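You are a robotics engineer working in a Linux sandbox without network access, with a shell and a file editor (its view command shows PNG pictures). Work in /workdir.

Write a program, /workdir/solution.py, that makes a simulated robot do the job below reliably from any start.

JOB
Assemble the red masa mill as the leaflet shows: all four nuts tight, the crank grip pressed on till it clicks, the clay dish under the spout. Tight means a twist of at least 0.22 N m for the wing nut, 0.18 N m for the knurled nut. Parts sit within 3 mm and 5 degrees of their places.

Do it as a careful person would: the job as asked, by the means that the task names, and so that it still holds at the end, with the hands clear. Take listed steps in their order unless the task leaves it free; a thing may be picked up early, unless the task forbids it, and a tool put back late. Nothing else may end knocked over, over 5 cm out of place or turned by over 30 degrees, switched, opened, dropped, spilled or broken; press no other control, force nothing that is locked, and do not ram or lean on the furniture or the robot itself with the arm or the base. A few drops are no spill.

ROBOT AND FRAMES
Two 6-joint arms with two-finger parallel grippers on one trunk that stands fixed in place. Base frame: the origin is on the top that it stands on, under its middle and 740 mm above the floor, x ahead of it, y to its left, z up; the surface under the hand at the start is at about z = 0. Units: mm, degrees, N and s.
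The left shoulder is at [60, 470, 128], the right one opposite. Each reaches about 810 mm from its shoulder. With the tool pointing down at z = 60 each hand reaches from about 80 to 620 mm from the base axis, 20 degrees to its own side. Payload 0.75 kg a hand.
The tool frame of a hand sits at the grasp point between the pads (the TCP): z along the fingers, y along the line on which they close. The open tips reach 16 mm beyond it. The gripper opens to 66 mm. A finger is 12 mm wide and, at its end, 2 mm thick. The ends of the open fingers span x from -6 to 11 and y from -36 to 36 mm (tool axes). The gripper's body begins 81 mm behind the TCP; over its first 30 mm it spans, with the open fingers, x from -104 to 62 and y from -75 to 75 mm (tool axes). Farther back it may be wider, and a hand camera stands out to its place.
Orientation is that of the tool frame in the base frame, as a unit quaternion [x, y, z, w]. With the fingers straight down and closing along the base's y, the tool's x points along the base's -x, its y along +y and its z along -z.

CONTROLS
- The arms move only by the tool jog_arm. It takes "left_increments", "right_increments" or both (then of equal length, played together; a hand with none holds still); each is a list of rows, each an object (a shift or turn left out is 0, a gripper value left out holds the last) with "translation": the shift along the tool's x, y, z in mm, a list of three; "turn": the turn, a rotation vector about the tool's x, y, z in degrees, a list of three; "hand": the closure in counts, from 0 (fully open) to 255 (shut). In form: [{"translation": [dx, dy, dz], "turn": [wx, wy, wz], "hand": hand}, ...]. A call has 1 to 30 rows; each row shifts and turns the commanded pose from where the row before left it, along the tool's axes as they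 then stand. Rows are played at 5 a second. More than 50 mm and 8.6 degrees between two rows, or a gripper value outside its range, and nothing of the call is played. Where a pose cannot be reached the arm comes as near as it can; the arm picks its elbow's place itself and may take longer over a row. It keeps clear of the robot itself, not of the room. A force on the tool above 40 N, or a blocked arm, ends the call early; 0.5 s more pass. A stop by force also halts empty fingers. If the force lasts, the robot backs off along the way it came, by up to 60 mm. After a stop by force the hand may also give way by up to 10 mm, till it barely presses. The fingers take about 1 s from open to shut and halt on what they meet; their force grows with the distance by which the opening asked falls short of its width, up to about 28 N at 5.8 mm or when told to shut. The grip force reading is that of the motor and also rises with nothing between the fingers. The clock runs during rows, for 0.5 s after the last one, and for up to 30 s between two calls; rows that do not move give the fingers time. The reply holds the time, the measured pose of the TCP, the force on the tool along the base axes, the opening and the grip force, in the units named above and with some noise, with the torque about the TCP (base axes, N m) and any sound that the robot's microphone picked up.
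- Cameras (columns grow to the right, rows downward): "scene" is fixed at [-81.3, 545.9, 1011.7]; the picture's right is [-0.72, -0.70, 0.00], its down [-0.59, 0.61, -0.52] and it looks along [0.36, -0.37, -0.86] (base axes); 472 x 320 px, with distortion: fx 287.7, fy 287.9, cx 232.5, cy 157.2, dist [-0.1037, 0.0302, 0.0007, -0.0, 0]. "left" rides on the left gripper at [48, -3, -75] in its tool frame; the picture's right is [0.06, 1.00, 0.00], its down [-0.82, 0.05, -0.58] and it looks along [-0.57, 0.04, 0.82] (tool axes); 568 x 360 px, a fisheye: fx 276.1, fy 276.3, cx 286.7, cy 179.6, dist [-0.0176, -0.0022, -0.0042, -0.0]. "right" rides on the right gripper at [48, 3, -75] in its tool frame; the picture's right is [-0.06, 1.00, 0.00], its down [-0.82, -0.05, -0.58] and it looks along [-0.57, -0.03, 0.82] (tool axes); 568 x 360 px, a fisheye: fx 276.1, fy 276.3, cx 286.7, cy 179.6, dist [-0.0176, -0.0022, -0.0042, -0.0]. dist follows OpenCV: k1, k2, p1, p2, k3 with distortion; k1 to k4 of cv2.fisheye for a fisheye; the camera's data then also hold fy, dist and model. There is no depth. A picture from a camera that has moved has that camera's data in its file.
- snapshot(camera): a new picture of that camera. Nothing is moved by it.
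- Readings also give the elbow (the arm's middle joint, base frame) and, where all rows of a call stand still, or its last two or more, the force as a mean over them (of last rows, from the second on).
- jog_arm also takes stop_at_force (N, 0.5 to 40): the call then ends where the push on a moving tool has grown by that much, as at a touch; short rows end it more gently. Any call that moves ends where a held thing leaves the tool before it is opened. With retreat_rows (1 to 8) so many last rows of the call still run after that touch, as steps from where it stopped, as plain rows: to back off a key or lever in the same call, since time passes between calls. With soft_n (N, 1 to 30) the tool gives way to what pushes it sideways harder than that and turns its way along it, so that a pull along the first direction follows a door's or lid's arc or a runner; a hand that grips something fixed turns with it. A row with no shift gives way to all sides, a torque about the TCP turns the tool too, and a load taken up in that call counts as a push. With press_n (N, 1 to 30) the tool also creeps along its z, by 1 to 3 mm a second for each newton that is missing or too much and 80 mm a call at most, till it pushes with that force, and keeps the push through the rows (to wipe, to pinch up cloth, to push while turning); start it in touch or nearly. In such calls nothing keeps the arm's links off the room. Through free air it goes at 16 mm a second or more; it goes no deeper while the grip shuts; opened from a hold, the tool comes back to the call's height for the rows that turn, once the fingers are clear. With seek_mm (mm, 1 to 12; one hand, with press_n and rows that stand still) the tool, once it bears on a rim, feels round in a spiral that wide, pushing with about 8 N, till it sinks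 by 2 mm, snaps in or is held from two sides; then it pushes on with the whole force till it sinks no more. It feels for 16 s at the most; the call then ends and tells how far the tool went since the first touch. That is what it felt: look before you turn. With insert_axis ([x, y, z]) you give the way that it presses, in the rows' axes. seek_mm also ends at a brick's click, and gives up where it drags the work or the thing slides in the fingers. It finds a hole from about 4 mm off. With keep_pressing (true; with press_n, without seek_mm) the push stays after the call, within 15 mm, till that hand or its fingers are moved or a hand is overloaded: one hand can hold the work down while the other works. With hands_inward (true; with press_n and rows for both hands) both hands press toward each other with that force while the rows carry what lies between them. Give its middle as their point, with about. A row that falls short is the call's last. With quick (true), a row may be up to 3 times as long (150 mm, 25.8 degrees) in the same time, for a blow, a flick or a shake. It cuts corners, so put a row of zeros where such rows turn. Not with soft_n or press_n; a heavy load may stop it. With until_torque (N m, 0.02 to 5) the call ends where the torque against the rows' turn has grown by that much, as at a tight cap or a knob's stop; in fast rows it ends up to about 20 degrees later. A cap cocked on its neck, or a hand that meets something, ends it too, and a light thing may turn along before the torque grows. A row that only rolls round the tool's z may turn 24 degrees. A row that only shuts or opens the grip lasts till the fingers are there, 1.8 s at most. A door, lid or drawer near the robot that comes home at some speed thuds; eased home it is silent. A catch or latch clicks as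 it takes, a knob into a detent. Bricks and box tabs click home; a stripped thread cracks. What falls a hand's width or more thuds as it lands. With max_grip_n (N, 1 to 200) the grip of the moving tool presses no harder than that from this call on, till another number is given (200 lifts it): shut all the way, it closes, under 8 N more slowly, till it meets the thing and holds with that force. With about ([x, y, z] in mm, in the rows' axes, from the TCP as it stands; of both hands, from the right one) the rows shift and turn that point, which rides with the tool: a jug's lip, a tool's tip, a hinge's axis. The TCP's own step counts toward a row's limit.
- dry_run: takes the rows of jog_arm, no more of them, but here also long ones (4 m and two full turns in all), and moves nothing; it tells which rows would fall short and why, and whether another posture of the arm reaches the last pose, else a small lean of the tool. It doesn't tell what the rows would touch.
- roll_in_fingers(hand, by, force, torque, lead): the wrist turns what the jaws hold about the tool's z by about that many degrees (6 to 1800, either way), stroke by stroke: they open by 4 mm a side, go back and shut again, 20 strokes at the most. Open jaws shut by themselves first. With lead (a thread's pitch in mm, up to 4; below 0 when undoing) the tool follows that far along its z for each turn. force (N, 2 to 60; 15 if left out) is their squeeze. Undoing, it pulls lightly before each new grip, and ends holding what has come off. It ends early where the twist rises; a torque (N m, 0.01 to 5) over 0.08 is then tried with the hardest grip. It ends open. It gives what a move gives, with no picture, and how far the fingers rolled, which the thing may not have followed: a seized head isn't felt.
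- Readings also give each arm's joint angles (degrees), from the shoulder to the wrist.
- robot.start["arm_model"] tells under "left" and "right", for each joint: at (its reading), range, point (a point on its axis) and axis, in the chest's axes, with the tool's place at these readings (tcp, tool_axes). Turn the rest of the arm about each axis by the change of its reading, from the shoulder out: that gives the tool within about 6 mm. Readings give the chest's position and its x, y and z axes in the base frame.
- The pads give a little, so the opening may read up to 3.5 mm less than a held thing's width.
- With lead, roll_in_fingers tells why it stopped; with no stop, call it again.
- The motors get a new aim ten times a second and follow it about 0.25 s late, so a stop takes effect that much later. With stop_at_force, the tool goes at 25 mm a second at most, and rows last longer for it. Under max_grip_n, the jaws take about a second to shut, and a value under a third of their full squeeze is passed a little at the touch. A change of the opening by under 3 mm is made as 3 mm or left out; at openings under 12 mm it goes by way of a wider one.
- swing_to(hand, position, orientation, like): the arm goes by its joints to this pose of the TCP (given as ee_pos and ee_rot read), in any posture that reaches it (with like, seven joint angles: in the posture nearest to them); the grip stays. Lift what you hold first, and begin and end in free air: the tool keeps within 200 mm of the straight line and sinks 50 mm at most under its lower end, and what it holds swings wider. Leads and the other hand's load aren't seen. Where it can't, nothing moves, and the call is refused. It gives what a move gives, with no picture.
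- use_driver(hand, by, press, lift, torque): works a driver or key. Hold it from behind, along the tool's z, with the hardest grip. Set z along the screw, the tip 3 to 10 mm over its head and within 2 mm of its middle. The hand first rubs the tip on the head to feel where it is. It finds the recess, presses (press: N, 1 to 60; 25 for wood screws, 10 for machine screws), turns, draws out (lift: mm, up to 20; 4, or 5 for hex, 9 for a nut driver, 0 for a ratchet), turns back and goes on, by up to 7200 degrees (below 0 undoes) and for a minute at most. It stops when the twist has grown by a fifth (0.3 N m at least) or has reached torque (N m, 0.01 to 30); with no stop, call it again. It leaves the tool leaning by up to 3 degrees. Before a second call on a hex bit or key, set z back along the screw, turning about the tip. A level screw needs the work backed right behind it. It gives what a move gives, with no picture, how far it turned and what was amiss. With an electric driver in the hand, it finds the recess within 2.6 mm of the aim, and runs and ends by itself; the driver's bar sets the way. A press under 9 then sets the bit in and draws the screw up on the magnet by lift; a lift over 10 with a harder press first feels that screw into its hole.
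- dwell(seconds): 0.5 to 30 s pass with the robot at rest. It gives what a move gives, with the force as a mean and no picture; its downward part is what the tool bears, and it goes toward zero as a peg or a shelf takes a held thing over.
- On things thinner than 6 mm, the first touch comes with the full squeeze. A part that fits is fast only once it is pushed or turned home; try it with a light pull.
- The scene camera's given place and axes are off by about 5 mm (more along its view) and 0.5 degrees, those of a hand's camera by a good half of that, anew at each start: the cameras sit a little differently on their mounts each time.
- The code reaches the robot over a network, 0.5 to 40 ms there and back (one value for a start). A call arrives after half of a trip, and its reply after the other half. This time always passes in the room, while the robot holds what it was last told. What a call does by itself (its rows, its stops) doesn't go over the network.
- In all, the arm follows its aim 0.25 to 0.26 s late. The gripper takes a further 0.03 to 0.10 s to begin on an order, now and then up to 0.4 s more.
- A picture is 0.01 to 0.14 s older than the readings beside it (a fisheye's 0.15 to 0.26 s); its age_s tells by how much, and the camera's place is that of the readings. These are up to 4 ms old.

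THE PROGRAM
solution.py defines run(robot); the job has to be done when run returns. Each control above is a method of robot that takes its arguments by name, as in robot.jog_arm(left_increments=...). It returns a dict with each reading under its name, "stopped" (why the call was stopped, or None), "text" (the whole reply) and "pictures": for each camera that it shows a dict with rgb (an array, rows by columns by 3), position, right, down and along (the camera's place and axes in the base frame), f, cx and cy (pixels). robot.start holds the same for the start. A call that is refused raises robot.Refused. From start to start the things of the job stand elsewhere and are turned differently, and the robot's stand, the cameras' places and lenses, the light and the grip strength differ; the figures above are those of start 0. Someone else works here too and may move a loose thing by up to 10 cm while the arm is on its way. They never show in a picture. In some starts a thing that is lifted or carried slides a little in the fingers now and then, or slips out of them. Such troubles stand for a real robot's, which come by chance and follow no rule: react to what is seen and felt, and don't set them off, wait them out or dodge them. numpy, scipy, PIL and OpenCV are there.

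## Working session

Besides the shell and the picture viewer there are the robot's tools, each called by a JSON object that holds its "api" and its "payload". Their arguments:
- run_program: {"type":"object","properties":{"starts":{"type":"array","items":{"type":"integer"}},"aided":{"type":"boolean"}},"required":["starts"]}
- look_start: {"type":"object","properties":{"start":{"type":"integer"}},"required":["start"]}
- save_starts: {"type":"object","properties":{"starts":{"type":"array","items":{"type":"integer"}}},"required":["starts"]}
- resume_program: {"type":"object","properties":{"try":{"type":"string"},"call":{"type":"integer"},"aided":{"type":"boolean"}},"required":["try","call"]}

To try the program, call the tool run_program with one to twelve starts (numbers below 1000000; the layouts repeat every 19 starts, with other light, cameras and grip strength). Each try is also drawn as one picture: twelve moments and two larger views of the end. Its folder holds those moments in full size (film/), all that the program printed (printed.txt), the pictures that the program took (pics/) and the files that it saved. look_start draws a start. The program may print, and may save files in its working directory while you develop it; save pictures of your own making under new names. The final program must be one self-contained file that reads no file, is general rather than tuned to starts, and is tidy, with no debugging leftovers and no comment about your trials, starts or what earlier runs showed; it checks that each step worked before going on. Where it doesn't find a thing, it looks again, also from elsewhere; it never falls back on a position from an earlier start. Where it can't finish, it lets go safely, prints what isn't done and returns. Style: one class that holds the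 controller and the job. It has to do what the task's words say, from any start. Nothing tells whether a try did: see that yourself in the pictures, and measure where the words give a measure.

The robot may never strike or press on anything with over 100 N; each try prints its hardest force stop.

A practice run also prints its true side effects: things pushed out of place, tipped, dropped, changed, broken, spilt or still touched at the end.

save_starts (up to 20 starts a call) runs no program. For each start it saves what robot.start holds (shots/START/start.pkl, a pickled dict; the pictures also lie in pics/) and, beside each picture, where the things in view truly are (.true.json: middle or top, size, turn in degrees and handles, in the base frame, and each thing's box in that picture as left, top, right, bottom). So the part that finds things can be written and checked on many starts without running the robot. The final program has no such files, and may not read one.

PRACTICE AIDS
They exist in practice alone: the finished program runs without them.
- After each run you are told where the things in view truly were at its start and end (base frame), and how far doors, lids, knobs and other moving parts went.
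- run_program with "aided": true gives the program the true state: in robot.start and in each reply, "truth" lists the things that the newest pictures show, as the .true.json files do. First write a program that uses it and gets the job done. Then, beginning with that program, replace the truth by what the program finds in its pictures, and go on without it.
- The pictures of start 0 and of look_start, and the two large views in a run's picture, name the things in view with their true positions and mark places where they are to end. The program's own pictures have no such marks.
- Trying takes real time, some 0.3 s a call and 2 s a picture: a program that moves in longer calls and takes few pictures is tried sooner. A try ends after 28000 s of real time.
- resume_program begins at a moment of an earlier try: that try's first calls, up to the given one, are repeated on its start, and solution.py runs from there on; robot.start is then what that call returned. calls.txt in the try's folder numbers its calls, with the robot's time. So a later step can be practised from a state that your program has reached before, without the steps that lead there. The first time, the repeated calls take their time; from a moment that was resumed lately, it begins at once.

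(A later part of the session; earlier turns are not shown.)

View /workdir/v/b.png

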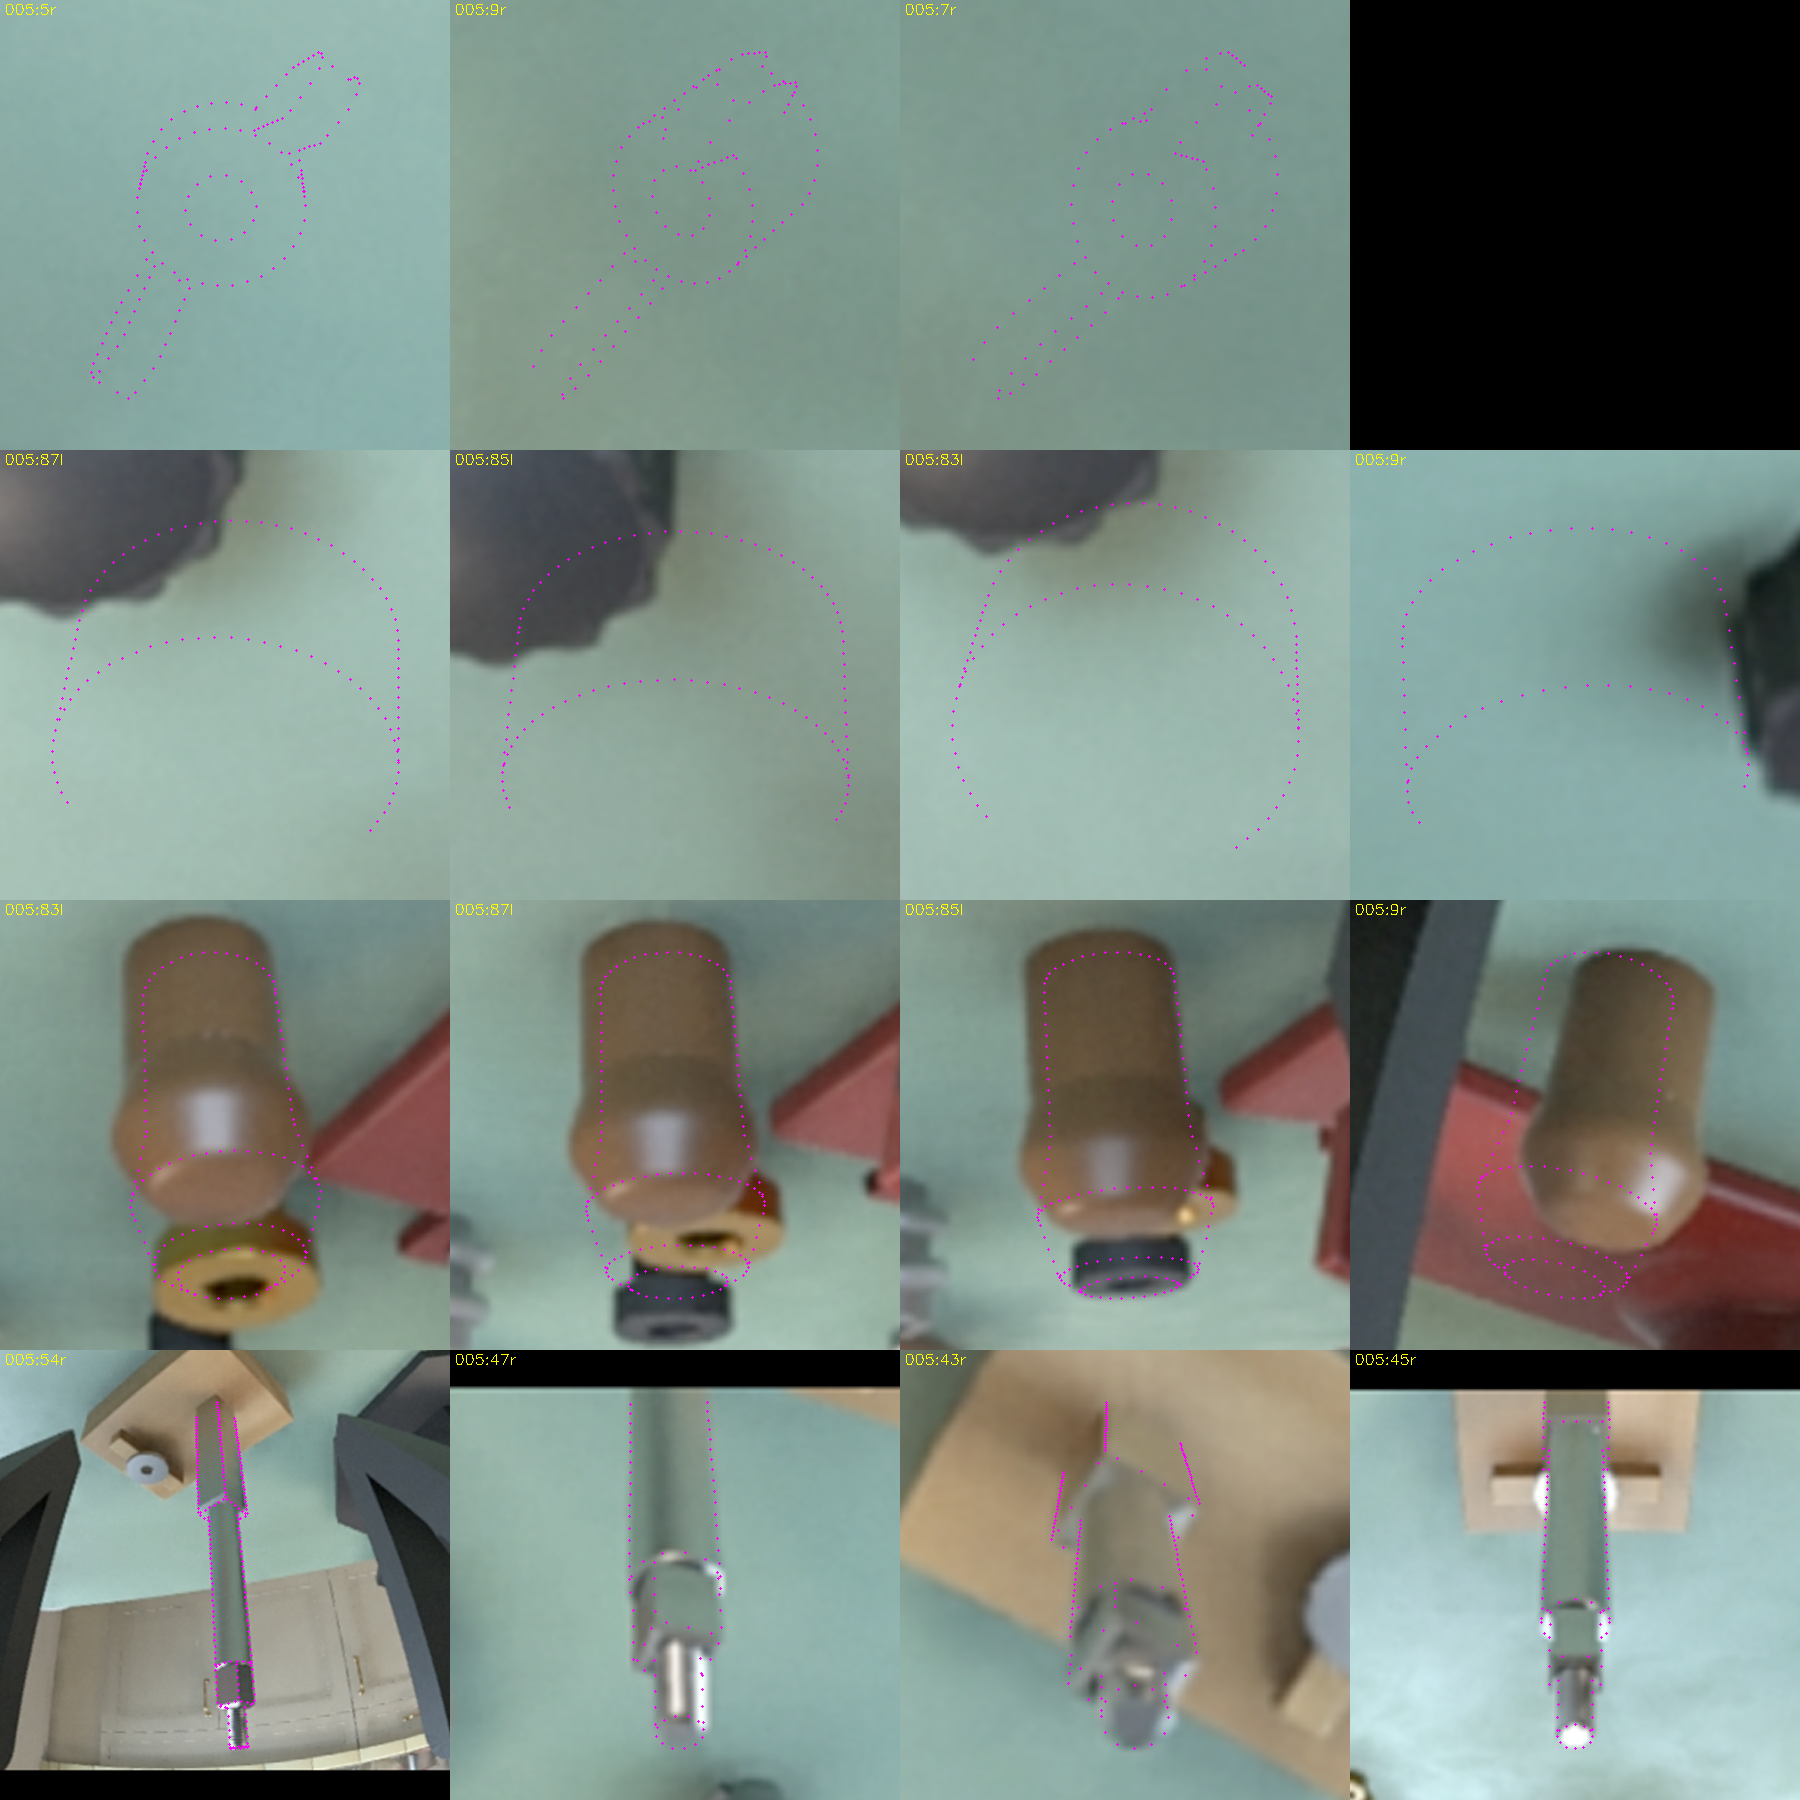

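```bash
cd /workdir && ls && ls src tools v runs && wc -l src/* tools/*
```

```text
pics
runs
shots
solution.py
src
start0
tools
v
runs:
002_start1
003_start0
004_start4
005_start4
006_start15
006_start4
006_start8
007_start15
007_start4

src:
a_math.py
b_shape.py
c_view.py
d_arm.py

tools:
__pycache__
an6.py
an6b.py
an6c.py
an6d.py
an6e.py
an7.py
base.py
cal6.py
cal6b.py
crop.py
dev.py
eng.py
fit_finger.py
fit_mill.py
fit_parts.py
geo.py
init_mill.py
mont.py
up.py

v:
006_start15.pkl
006_start4.pkl
006_start8.pkl
a.png
a1.png
a2.png
b.png
c.png
cal6.pkl
finger.pkl
mill.pkl
o15.txt
o4.txt
o8.txt
    103 src/a_math.py
     93 src/b_shape.py
    151 src/c_view.py
    122 src/d_arm.py
      0 tools/__pycache__
     39 tools/an6.py
     61 tools/an6b.py
      5 tools/an6c.py
     13 tools/an6d.py
     14 tools/an6e.py
     10 tools/an7.py
     75 tools/base.py
     19 tools/cal6.py
     60 tools/cal6b.py
     13 tools/crop.py
     29 tools/dev.py
     83 tools/eng.py
     49 tools/fit_finger.py
     31 tools/fit_mill.py
    102 tools/fit_parts.py
     36 tools/geo.py
     28 tools/init_mill.py
     13 tools/mont.py
      6 tools/up.py
   1155 totalwc: tools/__pycache__: Is a directory
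```

```bash
cd /workdir && cat src/a_math.py src/b_shape.py
```

```text
import itertools

import cv2
import numpy as np
from scipy import ndimage
from scipy.spatial.transform import Rotation

# ----------------------------------------------------------------------------------------------
# Poses: 4 x 4 matrices in millimetres. A twist is a shift (mm) and a rotation vector (rad).
# ----------------------------------------------------------------------------------------------

UP = np.array([0.0, 0.0, 1.0])
DEG = np.pi / 180


def rotation(vector):
    return cv2.Rodrigues(np.asarray(vector, float))[0]


def rotation_vector(matrix):
    return Rotation.from_matrix(matrix[:3, :3]).as_rotvec()


def pose(position=(0, 0, 0), axes=None):
    out = np.eye(4)
    out[:3, 3] = position
    if axes is not None:
        out[:3, :3] = axes
    return out


def upright(x, y, z=0.0, yaw=0.0):
    return pose((x, y, z), rotation(UP * yaw * DEG))


def inverse(p):
    return pose(-p[:3, :3].T @ p[:3, 3], p[:3, :3].T)


def carry(p, points):
    return np.asarray(points, float) @ p[:3, :3].T + p[:3, 3]


def shifted(p, shift):
    return pose(p[:3, 3] + shift, p[:3, :3])


def from_twist(twist):
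    return pose(twist[:3], rotation(twist[3:]))


def to_twist(p):
    return np.r_[p[:3, 3], rotation_vector(p)]


def adjoint(p):
    """Takes a twist from the frame p to its parent."""
    out = np.zeros((6, 6))
    out[:3, :3] = out[3:, 3:] = p[:3, :3]
    out[:3, 3:] = np.cross(p[:3, 3], p[:3, :3].T).T
    return out


def spread(*sigmas):
    """Covariance of a twist from three spreads in mm and three in degrees."""
    return np.diag(np.r_[sigmas[:3], np.multiply(sigmas[3:], DEG)] ** 2)


def unit(vectors):
    vectors = np.asarray(vectors, float)
    return vectors / (np.linalg.norm(vectors, axis=-1, keepdims=True) + 1e-12)


def wrap(angle, period=360.0):
    return (angle + period / 2) % period - period / 2


def yaw_of(p):
    return np.degrees(np.arctan2(p[1, 0] - p[0, 1], p[0, 0] + p[1, 1]))


def tilt_of(p):
    return np.degrees(np.arccos(np.clip(p[2, 2], -1, 1)))


def heading(vector):
    return np.degrees(np.arctan2(vector[1], vector[0]))


def direction(angle):
    return np.array([np.cos(angle * DEG), np.sin(angle * DEG), 0.0])


def tool_axes(azimuth, lean):
    """Axes of a tool that leans from straight down so that its tips point towards the azimuth."""
    return rotation(UP * azimuth * DEG) @ rotation((0, -lean * DEG, 0)) @ np.diag([-1.0, 1.0, -1.0])


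def between(a, b, share):
    turn = rotation_vector(inverse(a) @ b)
    return pose(a[:3, 3] + share * (b[:3, 3] - a[:3, 3]), a[:3, :3] @ rotation(share * turn))


# ----------------------------------------------------------------------------------------------
# Shapes: what a part looks like from a given eye, and what it hides.
# ----------------------------------------------------------------------------------------------

class Shape:
    """Turned surfaces about upright axes and boxes, with the edges that show in a picture."""

    def __init__(self):
        self.cones, self.boxes, self.rings, self.lines, self.flanks = [], [], [], [], []

    def turned(self, profile, at=(0, 0), rings=None, flanks=None):
        """A surface turned from (radius, height) corners; rings and flanks pick those that show."""
        for i, (a, b) in enumerate(zip(profile, profile[1:])):
            self.cones.append((*at, *a, *b))
            if a[1] != b[1] and (flanks is None or i in flanks):
                self.flanks.append((*at, *a, *b))
        self.rings += [(*at, *c) for i, c in enumerate(profile) if c[0] > 0 and (rings is None or i in rings)]
        return self

    def box(self, low, high, frame=None, edges='xyz'):
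        frame = np.eye(4) if frame is None else frame
        self.boxes.append((inverse(frame), np.array(low, float), np.array(high, float)))
        for axis in ('xyz'.index(name) for name in edges):
            for corner in itertools.product(*zip(low, high)):
                if corner[axis] == low[axis]:
                    end = np.array(corner, float)
                    end[axis] = high[axis]
                    self.lines.append(carry(frame, [corner, end]))
        return self

    def path(self, *corners):
        self.lines += [np.array(pair, float) for pair in zip(corners, corners[1:])]
        return self

    def square(self, side, z):
        h = side / 2
        return self.path((h, h, z), (-h, h, z), (-h, -h, z), (h, -h, z), (h, h, z))

    def outline(self, eye, step):
        """Points on the edges as seen from the eye, about a step apart, and their tangents."""
        points, tangents, lines = [], [], list(self.lines)
        for x, y, r, z in self.rings:
            count = max(12, int(2 * np.pi * r / step))
            a = np.arange(count) * 2 * np.pi / count
            points.append(np.c_[x + r * np.cos(a), y + r * np.sin(a), np.full(count, z)])
            tangents.append(np.c_[-np.sin(a), np.cos(a), np.zeros(count)])
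        for x, y, r0, z0, r1, z1 in self.flanks:
            away = np.hypot(eye[0] - x, eye[1] - y)
            at_eye = r0 + (r1 - r0) * (eye[2] - z0) / (z1 - z0)
            if away > abs(at_eye):
                for side in (1, -1):
                    a = np.arctan2(eye[1] - y, eye[0] - x) + side * np.arccos(at_eye / away)
                    lines.append(np.array([(x + r * np.cos(a), y + r * np.sin(a), z) for r, z in ((r0, z0), (r1, z1))]))
        for a, b in lines:
            count = max(1, int(np.linalg.norm(b - a) / step))
            points.append(a + np.outer((np.arange(count) + 0.5) / count, b - a))
            tangents.append(np.tile(unit(b - a), (count, 1)))
        return np.vstack(points), np.vstack(tangents)

    def depth(self, origins, ways, near=0.0):
        """How far each ray goes before it meets the shape (infinite where it passes by)."""
        origins, ways = np.broadcast_arrays(np.asarray(origins, np.float32), np.asarray(ways, np.float32))
        best = np.full(len(ways), np.inf, np.float32)
        with np.errstate(all='ignore'):
            for x, y, r0, z0, r1, z1 in self.cones:
                ox, oy, oz = origins[:, 0] - x, origins[:, 1] - y, origins[:, 2]
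                dx, dy, dz = ways.T
                if z0 == z1:
                    t = (z0 - oz) / dz
                    r = np.hypot(ox + t * dx, oy + t * dy)
                    best = np.where((t > near) & (t < best) & (r >= min(r0, r1)) & (r <= max(r0, r1)), t, best)
                    continue
                slope = (r1 - r0) / (z1 - z0)
                r = r0 + slope * (oz - z0)
                a = dx * dx + dy * dy - (slope * dz) ** 2
                b = ox * dx + oy * dy - r * slope * dz
                root = np.sqrt(b * b - a * (ox * ox + oy * oy - r * r))
                for t in ((-b - root) / a, (-b + root) / a):
                    z = oz + t * dz
                    best = np.where((t > near) & (t < best) & (z >= min(z0, z1)) & (z <= max(z0, z1)), t, best)
            for frame, low, high in self.boxes:
                o, d = carry(frame, origins), ways @ frame[:3, :3].T
                a, b = (low - o) / d, (high - o) / d
                enter, leave = np.minimum(a, b).max(1), np.maximum(a, b).min(1)
                t = np.maximum(enter, near)
                best = np.where((leave > t) & (t < best), t, best)
        return best

    def hides(self, points, eye, near=1.0):
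        ways = eye - points
        return self.depth(points, unit(ways), near) < np.linalg.norm(ways, axis=1)
```

```bash
cd /workdir && cat src/c_view.py src/d_arm.py
```

```text
# ----------------------------------------------------------------------------------------------
# Pictures: fitting a shape's edges to those in a hand camera's picture.
# ----------------------------------------------------------------------------------------------

class Fit:
    """A pose in the camera's frame, with what the edges tell about it and how well they match."""

    def __init__(self, place, information, pull, support, count):
        self.place, self.information, self.pull, self.support, self.count = place, information, pull, support, count

    def softened(self, floor):
        """Information and pull, given an error of this covariance that the edges cannot show."""
        soften = np.linalg.inv(np.eye(6) + self.information @ floor)
        return soften @ self.information, soften @ self.pull


class View:
    """One fisheye picture, with its edges and the place that it was taken from."""

    def __init__(self, picture):
        self.focus = np.array([picture['f'], picture['fy']])
        self.centre = np.array([picture['cx'], picture['cy']])
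        self.lens = np.array(picture['dist'], float)
        axes = np.array([picture['right'], picture['down'], picture['along']]).T
        self.camera = pose(picture['position'], Rotation.from_matrix(axes).as_matrix())
        self.image = cv2.GaussianBlur(np.asarray(picture['rgb'], np.float32), (0, 0), 0.7)
        level = cv2.GaussianBlur(self.image.mean(2), (0, 0), 2)[..., None] + 20
        self.slope_x = cv2.Scharr(self.image, -1, 1, 0) / 32 / level
        self.slope_y = cv2.Scharr(self.image, -1, 0, 1) / 32 / level
        self.open = np.zeros(self.image.shape[:2], np.uint8)
        cv2.circle(self.open, tuple(int(c) for c in self.centre), 288, 1, -1)
        self.open[:2] = self.open[-2:] = self.open[:, :2] = self.open[:, -2:] = 0
        self.blurred = {}

    def project(self, points):
        off = np.hypot(points[..., 0], points[..., 1]) + 1e-9
        t = np.arctan2(off, points[..., 2])
        bent = t * (1 + t * t * np.polyval(self.lens[::-1], np.minimum(t * t, 1.7)))
        return self.centre + self.focus * points[..., :2] * (bent / off)[..., None]

    def rays(self, pixels):
        flat = (np.atleast_2d(pixels) - self.centre) / self.focus
        t = bent = np.linalg.norm(flat, axis=1) + 1e-9
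        for _ in range(5):
            t = bent / (1 + t * t * np.polyval(self.lens[::-1], t * t))
        return np.c_[flat * (np.sin(t) / bent)[:, None], np.cos(t)]

    @staticmethod
    def at(image, pixels, mode=cv2.INTER_LINEAR):
        grid = np.asarray(pixels, np.float32)
        if grid.ndim == 3:
            return cv2.remap(image, grid, None, mode)
        if not len(grid):
            return np.zeros((0,) + image.shape[2:], image.dtype)
        return cv2.remap(image, grid[:, None], None, mode)[:, 0]

    def shows(self, points):
        return (self.at(self.open, self.project(points), cv2.INTER_NEAREST) > 0) & (points[..., 2] > 0)

    def cover(self, points):
        """Leaves out what lies behind a polygon of points in the camera's frame."""
        polygon = np.round(self.project(points)).astype(np.int32)
        cv2.fillPoly(self.open, [polygon], 0)
        cv2.polylines(self.open, [polygon], True, 0, 4)

    def directions(self, blur):
        """Edge strength with its doubled angle as two channels, so that clutter averages out."""
        if blur not in self.blurred:
            xx, yy, xy = ((a * b).sum(2) for a, b in ((self.slope_x, self.slope_x), (self.slope_y, self.slope_y),
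                                                      (self.slope_x, self.slope_y)))
            field = np.dstack([xx - yy, 2 * xy]) * (self.open / (xx + yy + 0.05 ** 2))[..., None]
            self.blurred[blur] = cv2.GaussianBlur(field.astype(np.float32), (0, 0), blur)
        return self.blurred[blur]

    def visible(self, shape, place, others=()):
        """The points and tangents of a shape's edges that this picture would show."""
        eye = inverse(place)[:3, 3]
        points, tangents = shape.outline(eye, np.clip(np.linalg.norm(eye) / 110, 0.7, 4.0))
        seen = self.shows(carry(place, points))
        seen[seen] = ~shape.hides(points[seen], eye)
        for other, its_place in others:
            into = inverse(its_place)
            seen[seen] = ~other.hides(carry(into @ place, points[seen]), into[:3, 3])
        return points[seen], tangents[seen]

    def normals(self, points, tangents):
        pixels = self.project(points)
        along = unit(self.project(points + 0.1 * tangents) - pixels)
        return pixels, np.stack([-along[..., 1], along[..., 0]], -1)

    def match(self, points, tangents, reach):
        """For each edge point: pixels to the picture's edge, a weight, and how a twist moves it."""
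        pixels, normal = self.normals(points, tangents)
        steps = np.arange(-reach, reach + 0.01, 0.5)
        grid = pixels[:, None] + steps[None, :, None] * normal[:, None]
        x, y = (self.at(slope, grid, cv2.INTER_CUBIC) for slope in (self.slope_x, self.slope_y))
        across = np.linalg.norm(x * normal[:, None, :1] + y * normal[:, None, 1:], axis=2)
        along = np.linalg.norm(x * normal[:, None, 1:] - y * normal[:, None, :1], axis=2)
        strength = np.maximum(across - along, 0) * self.at(self.open, grid, cv2.INTER_NEAREST)
        strength = (strength ** 2 / (strength ** 2 + 0.04 ** 2))[:, 1:-1]
        strength *= (across[:, 1:-1] >= across[:, :-2]) & (across[:, 1:-1] > across[:, 2:])
        best, each = (strength * np.exp(-2 * (steps[1:-1] / reach) ** 2)).argmax(1), np.arange(len(points))
        before, top, after = (across[each, best + i] for i in range(3))
        weight = strength[each, best]
        gap = (steps[best + 1] + 0.25 * (before - after) / np.minimum(before - 2 * top + after, -1e-9)) * (weight > 0)
        moves = ((self.project(points[:, None] + 0.05 * np.eye(3)) - pixels[:, None]) * normal[:, None]).sum(2) / 0.05
        return gap, weight, np.c_[moves, np.cross(points, moves)]

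    def refine(self, points, tangents, place, expected, doubt, reaches):
        """Draws the edges onto the picture's, held back by the expected place and the doubt about it."""
        hold = np.linalg.inv(doubt)
        for reach in reaches:
            gap, weight, moves = self.match(carry(place, points), tangents @ place[:3, :3].T, reach)
            trust = weight / (1 + (4 * gap / reach) ** 2) ** 2
            information, pull = moves.T @ (moves * trust[:, None]), moves.T @ (trust * gap)
            step = np.linalg.solve(information + hold, pull - hold @ to_twist(place @ inverse(expected)))
            place = from_twist(step) @ place
        support = np.mean(weight * np.exp(-0.5 * ((gap - moves @ step) / 0.7) ** 2))
        return Fit(place, information, pull - information @ step, support, len(points))

    def guesses(self, points, tangents, expected, doubt, keep):
        """The likeliest of many places drawn within the doubt, and how many pixels they may be off."""
        thin = slice(None, None, max(1, len(points) // 150))
        placed = carry(expected, points[thin])
        pixels, normal = self.normals(placed, tangents[thin] @ expected[:3, :3].T)
        root = np.linalg.cholesky(doubt)
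        moved = placed[None] + 0.01 * (root.T[:, None, :3] + np.cross(root.T[:, None, 3:], placed[None]))
        moves = (self.project(moved) - pixels) / 0.01
        scatter = np.sqrt((moves ** 2).sum((0, 2)).mean())
        if scatter < 1.5:
            return [expected], 4
        draws = np.random.default_rng(0).normal(0, 1.3, (int(np.clip(40 * scatter ** 2, 300, 8000)), 6))
        blur = 1.0 if scatter < 8 else 2.0
        field = self.at(self.directions(blur), pixels + np.tensordot(draws, moves, 1))
        doubled = np.c_[normal[:, 0] ** 2 - normal[:, 1] ** 2, 2 * normal[:, 0] * normal[:, 1]]
        score = (field * doubled).sum(2).mean(1) - 0.002 * (draws ** 2).sum(1)
        return [from_twist(root @ draws[i]) @ expected for i in np.argsort(-score)[:keep]], 4 + 2 * blur

    def fit(self, shape, expected, doubt, others=(), keep=4):
        """Finds a shape near its expected place in the camera's frame; None if too little of it shows."""
        points, tangents = self.visible(shape, expected, others)
        if len(points) < 12:
            return None
        starts, reach = self.guesses(points, tangents, expected, doubt, keep)
        fits = [self.refine(points, tangents, start, expected, doubt, (reach, reach, 4, 4, 3))
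                for start in [expected] + [start for start in starts if start is not expected]]
        best = max(fits, key=lambda fit: fit.support)
        points, tangents = self.visible(shape, best.place, others)
        return self.refine(points, tangents, best.place, expected, doubt, (3, 3, 2.5)) if len(points) >= 12 else None


# ----------------------------------------------------------------------------------------------
# One arm: its joints, its errors, its hand and the room that it takes.
# ----------------------------------------------------------------------------------------------

JOINTS = [0, 1, 3, 4, 5, 6]


def angle_about(axis, a, b):
    return np.degrees(np.arctan2(axis @ np.cross(a, b), a @ b - (a @ axis) * (b @ axis)))


def finger_edges(width):
    """The edges of the two fingers that stand out in the hand's own picture."""
    shape = Shape()
    for side in (1, -1):
        inner, outer = (np.array(corners) * (1, side, 1) + (0, side * width / 2, 0) for corners in (
            [(8.3, 0, 16), (-0.7, -0.1, 16), (-23.2, 6.25, -45.8)], [(9.4, 2.5, 14.9), (17.5, 20.3, -25.8)]))
        shape.path(*inner).path(*outer)
    return shape


def finger_covers(width):
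    """For each finger, a polygon that hides what the finger hides from the hand's own camera."""
    corners = np.array([(9.2, 0, 16), (-0.7, 0, 16), (-27, 7.3, -56), (10, 5, -80), (25, 90, -85), (31, 90, -42),
                        (22, 27, -34), (17.5, 20.3, -25.8), (9.2, 2, 16), (9.2, 0, 16)])
    polygon = np.vstack([np.linspace(a, b, 6) for a, b in zip(corners, corners[1:])])
    return [polygon * (1, side, 1) + (0, side * width / 2, 0) for side in (1, -1)]


class Arm:
    """Kinematics from the robot's arm model, with the joint and camera errors found so far."""

    def __init__(self, side, start):
        model, chest = start['arm_model'][side], np.round(start['chest position'])
        self.side = side
        self.zero = np.array(model['at'])[JOINTS]
        self.limits = np.array(model['range'])[JOINTS]
        self.points = np.array(model['point'])[JOINTS] + chest
        self.axes = unit(np.array(model['axis'])[JOINTS])
        along = self.axes[5] * np.sign(self.axes[5] @ model['tool_axes'][2])
        across = unit(np.cross(along, model['tool_axes'][0]))
        self.rest = pose(model['tcp'] + chest, np.transpose([np.cross(across, along), across, along]))
        self.shoulder = self.points[1]
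        self.offsets = np.zeros(6)
        self.read(start)
        self.given_mount = inverse(self.rest) @ View(start['pictures'][side]).camera
        self.mount = self.given_mount

    def read(self, reply):
        side = self.side
        self.reading = pose(reply[side + '_ee_pos'], Rotation.from_quat(reply[side + '_ee_rot']).as_matrix())
        self.joints = self.matched(np.array(reply[side + '_joint angles'])[JOINTS], 0.06, self.reading, 0.06)
        self.width = reply[side + '_width']

    def matched(self, joints, joint_error, reading, turn_error):
        """The joints that agree best with both their own rough readings and that of the tool."""
        tool = self.forward(joints)
        moves = adjoint(inverse(tool)) @ self.twists(joints)
        weight = np.linalg.inv(spread(0.1, 0.1, 0.1, turn_error, turn_error, turn_error))
        return joints + np.linalg.solve(moves.T @ weight @ moves + np.eye(6) / joint_error ** 2,
                                        moves.T @ weight @ to_twist(inverse(tool) @ reading))

    def chain(self, joints):
        frames = [np.eye(4)]
        for point, axis, angle in zip(self.points, self.axes, (joints - self.zero) * DEG):
            turn = rotation(axis * angle)
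            frames.append(frames[-1] @ pose(point - turn @ point, turn))
        return frames

    def forward(self, joints):
        return self.chain(joints)[-1] @ self.rest

    def twists(self, joints):
        """Columns: the twist of the tool in the base frame for a degree of each joint."""
        columns = []
        for frame, point, axis in zip(self.chain(joints), self.points, self.axes):
            axis = frame[:3, :3] @ axis
            columns.append(np.r_[np.cross(carry(frame, point), axis), axis] * DEG)
        return np.transpose(columns)

    def solve(self, target):
        """The joints for a tool pose, with the elbow up; None where the wrist is out of reach."""
        axes, upper, fore = self.axes, self.points[2] - self.shoulder, self.points[4] - self.points[2]
        wrist = carry(target @ inverse(self.rest), self.points[4]) - self.shoulder
        bend = (wrist @ wrist - upper @ upper - fore @ fore) / (2 * np.linalg.norm(upper) * np.linalg.norm(fore))
        if abs(bend) >= 1:
            return None
        turns = np.zeros(6)
        turns[2] = np.degrees(np.arccos(bend)) - angle_about(axes[2], upper, fore)
        turns[0] = angle_about(axes[0], upper + fore, wrist)
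        waist, elbow = rotation(axes[0] * turns[0] * DEG), rotation(axes[2] * turns[2] * DEG)
        turns[1] = angle_about(axes[1], upper + elbow @ fore, waist.T @ wrist)
        hand = (waist @ rotation(axes[1] * turns[1] * DEG) @ elbow).T @ target[:3, :3]
        pitch = np.degrees(np.arccos(np.clip(unit(fore) @ hand[:, 2], -1, 1)))
        turns[4] = pitch - angle_about(axes[4], fore, self.rest[:3, 2])
        pitched = rotation(axes[4] * turns[4] * DEG) @ self.rest[:3, :3]
        turns[3] = angle_about(axes[3], pitched[:, 2], hand[:, 2])
        turns[5] = angle_about(axes[5], self.rest[:3, 0], self.rest[:3, :3] @ pitched.T
                               @ rotation(-axes[3] * turns[3] * DEG) @ hand[:, 0])
        return wrap(self.zero + turns)

    def tool(self, joints=None):
        """Where the tool truly is at these joint readings."""
        return self.forward((self.joints if joints is None else joints) + self.offsets)

    def joints_for(self, tool, margin=5.0):
        """The joint readings at which the tool is truly at this pose; None unless well within reach."""
        joints = self.solve(tool)
        if joints is None:
            return None
        joints = joints - self.offsets
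        inside = (joints > self.limits[:, 0] + margin) & (joints < self.limits[:, 1] - margin)
        return joints if inside.all() and joints[2] > 20 + margin and joints[4] > 10 + margin else None

    def calibration(self):
        return np.r_[self.offsets, to_twist(inverse(self.given_mount) @ self.mount)]

    def adjust(self, change):
        self.offsets = self.offsets + change[:6]
        self.mount = self.mount @ from_twist(change[6:])
```

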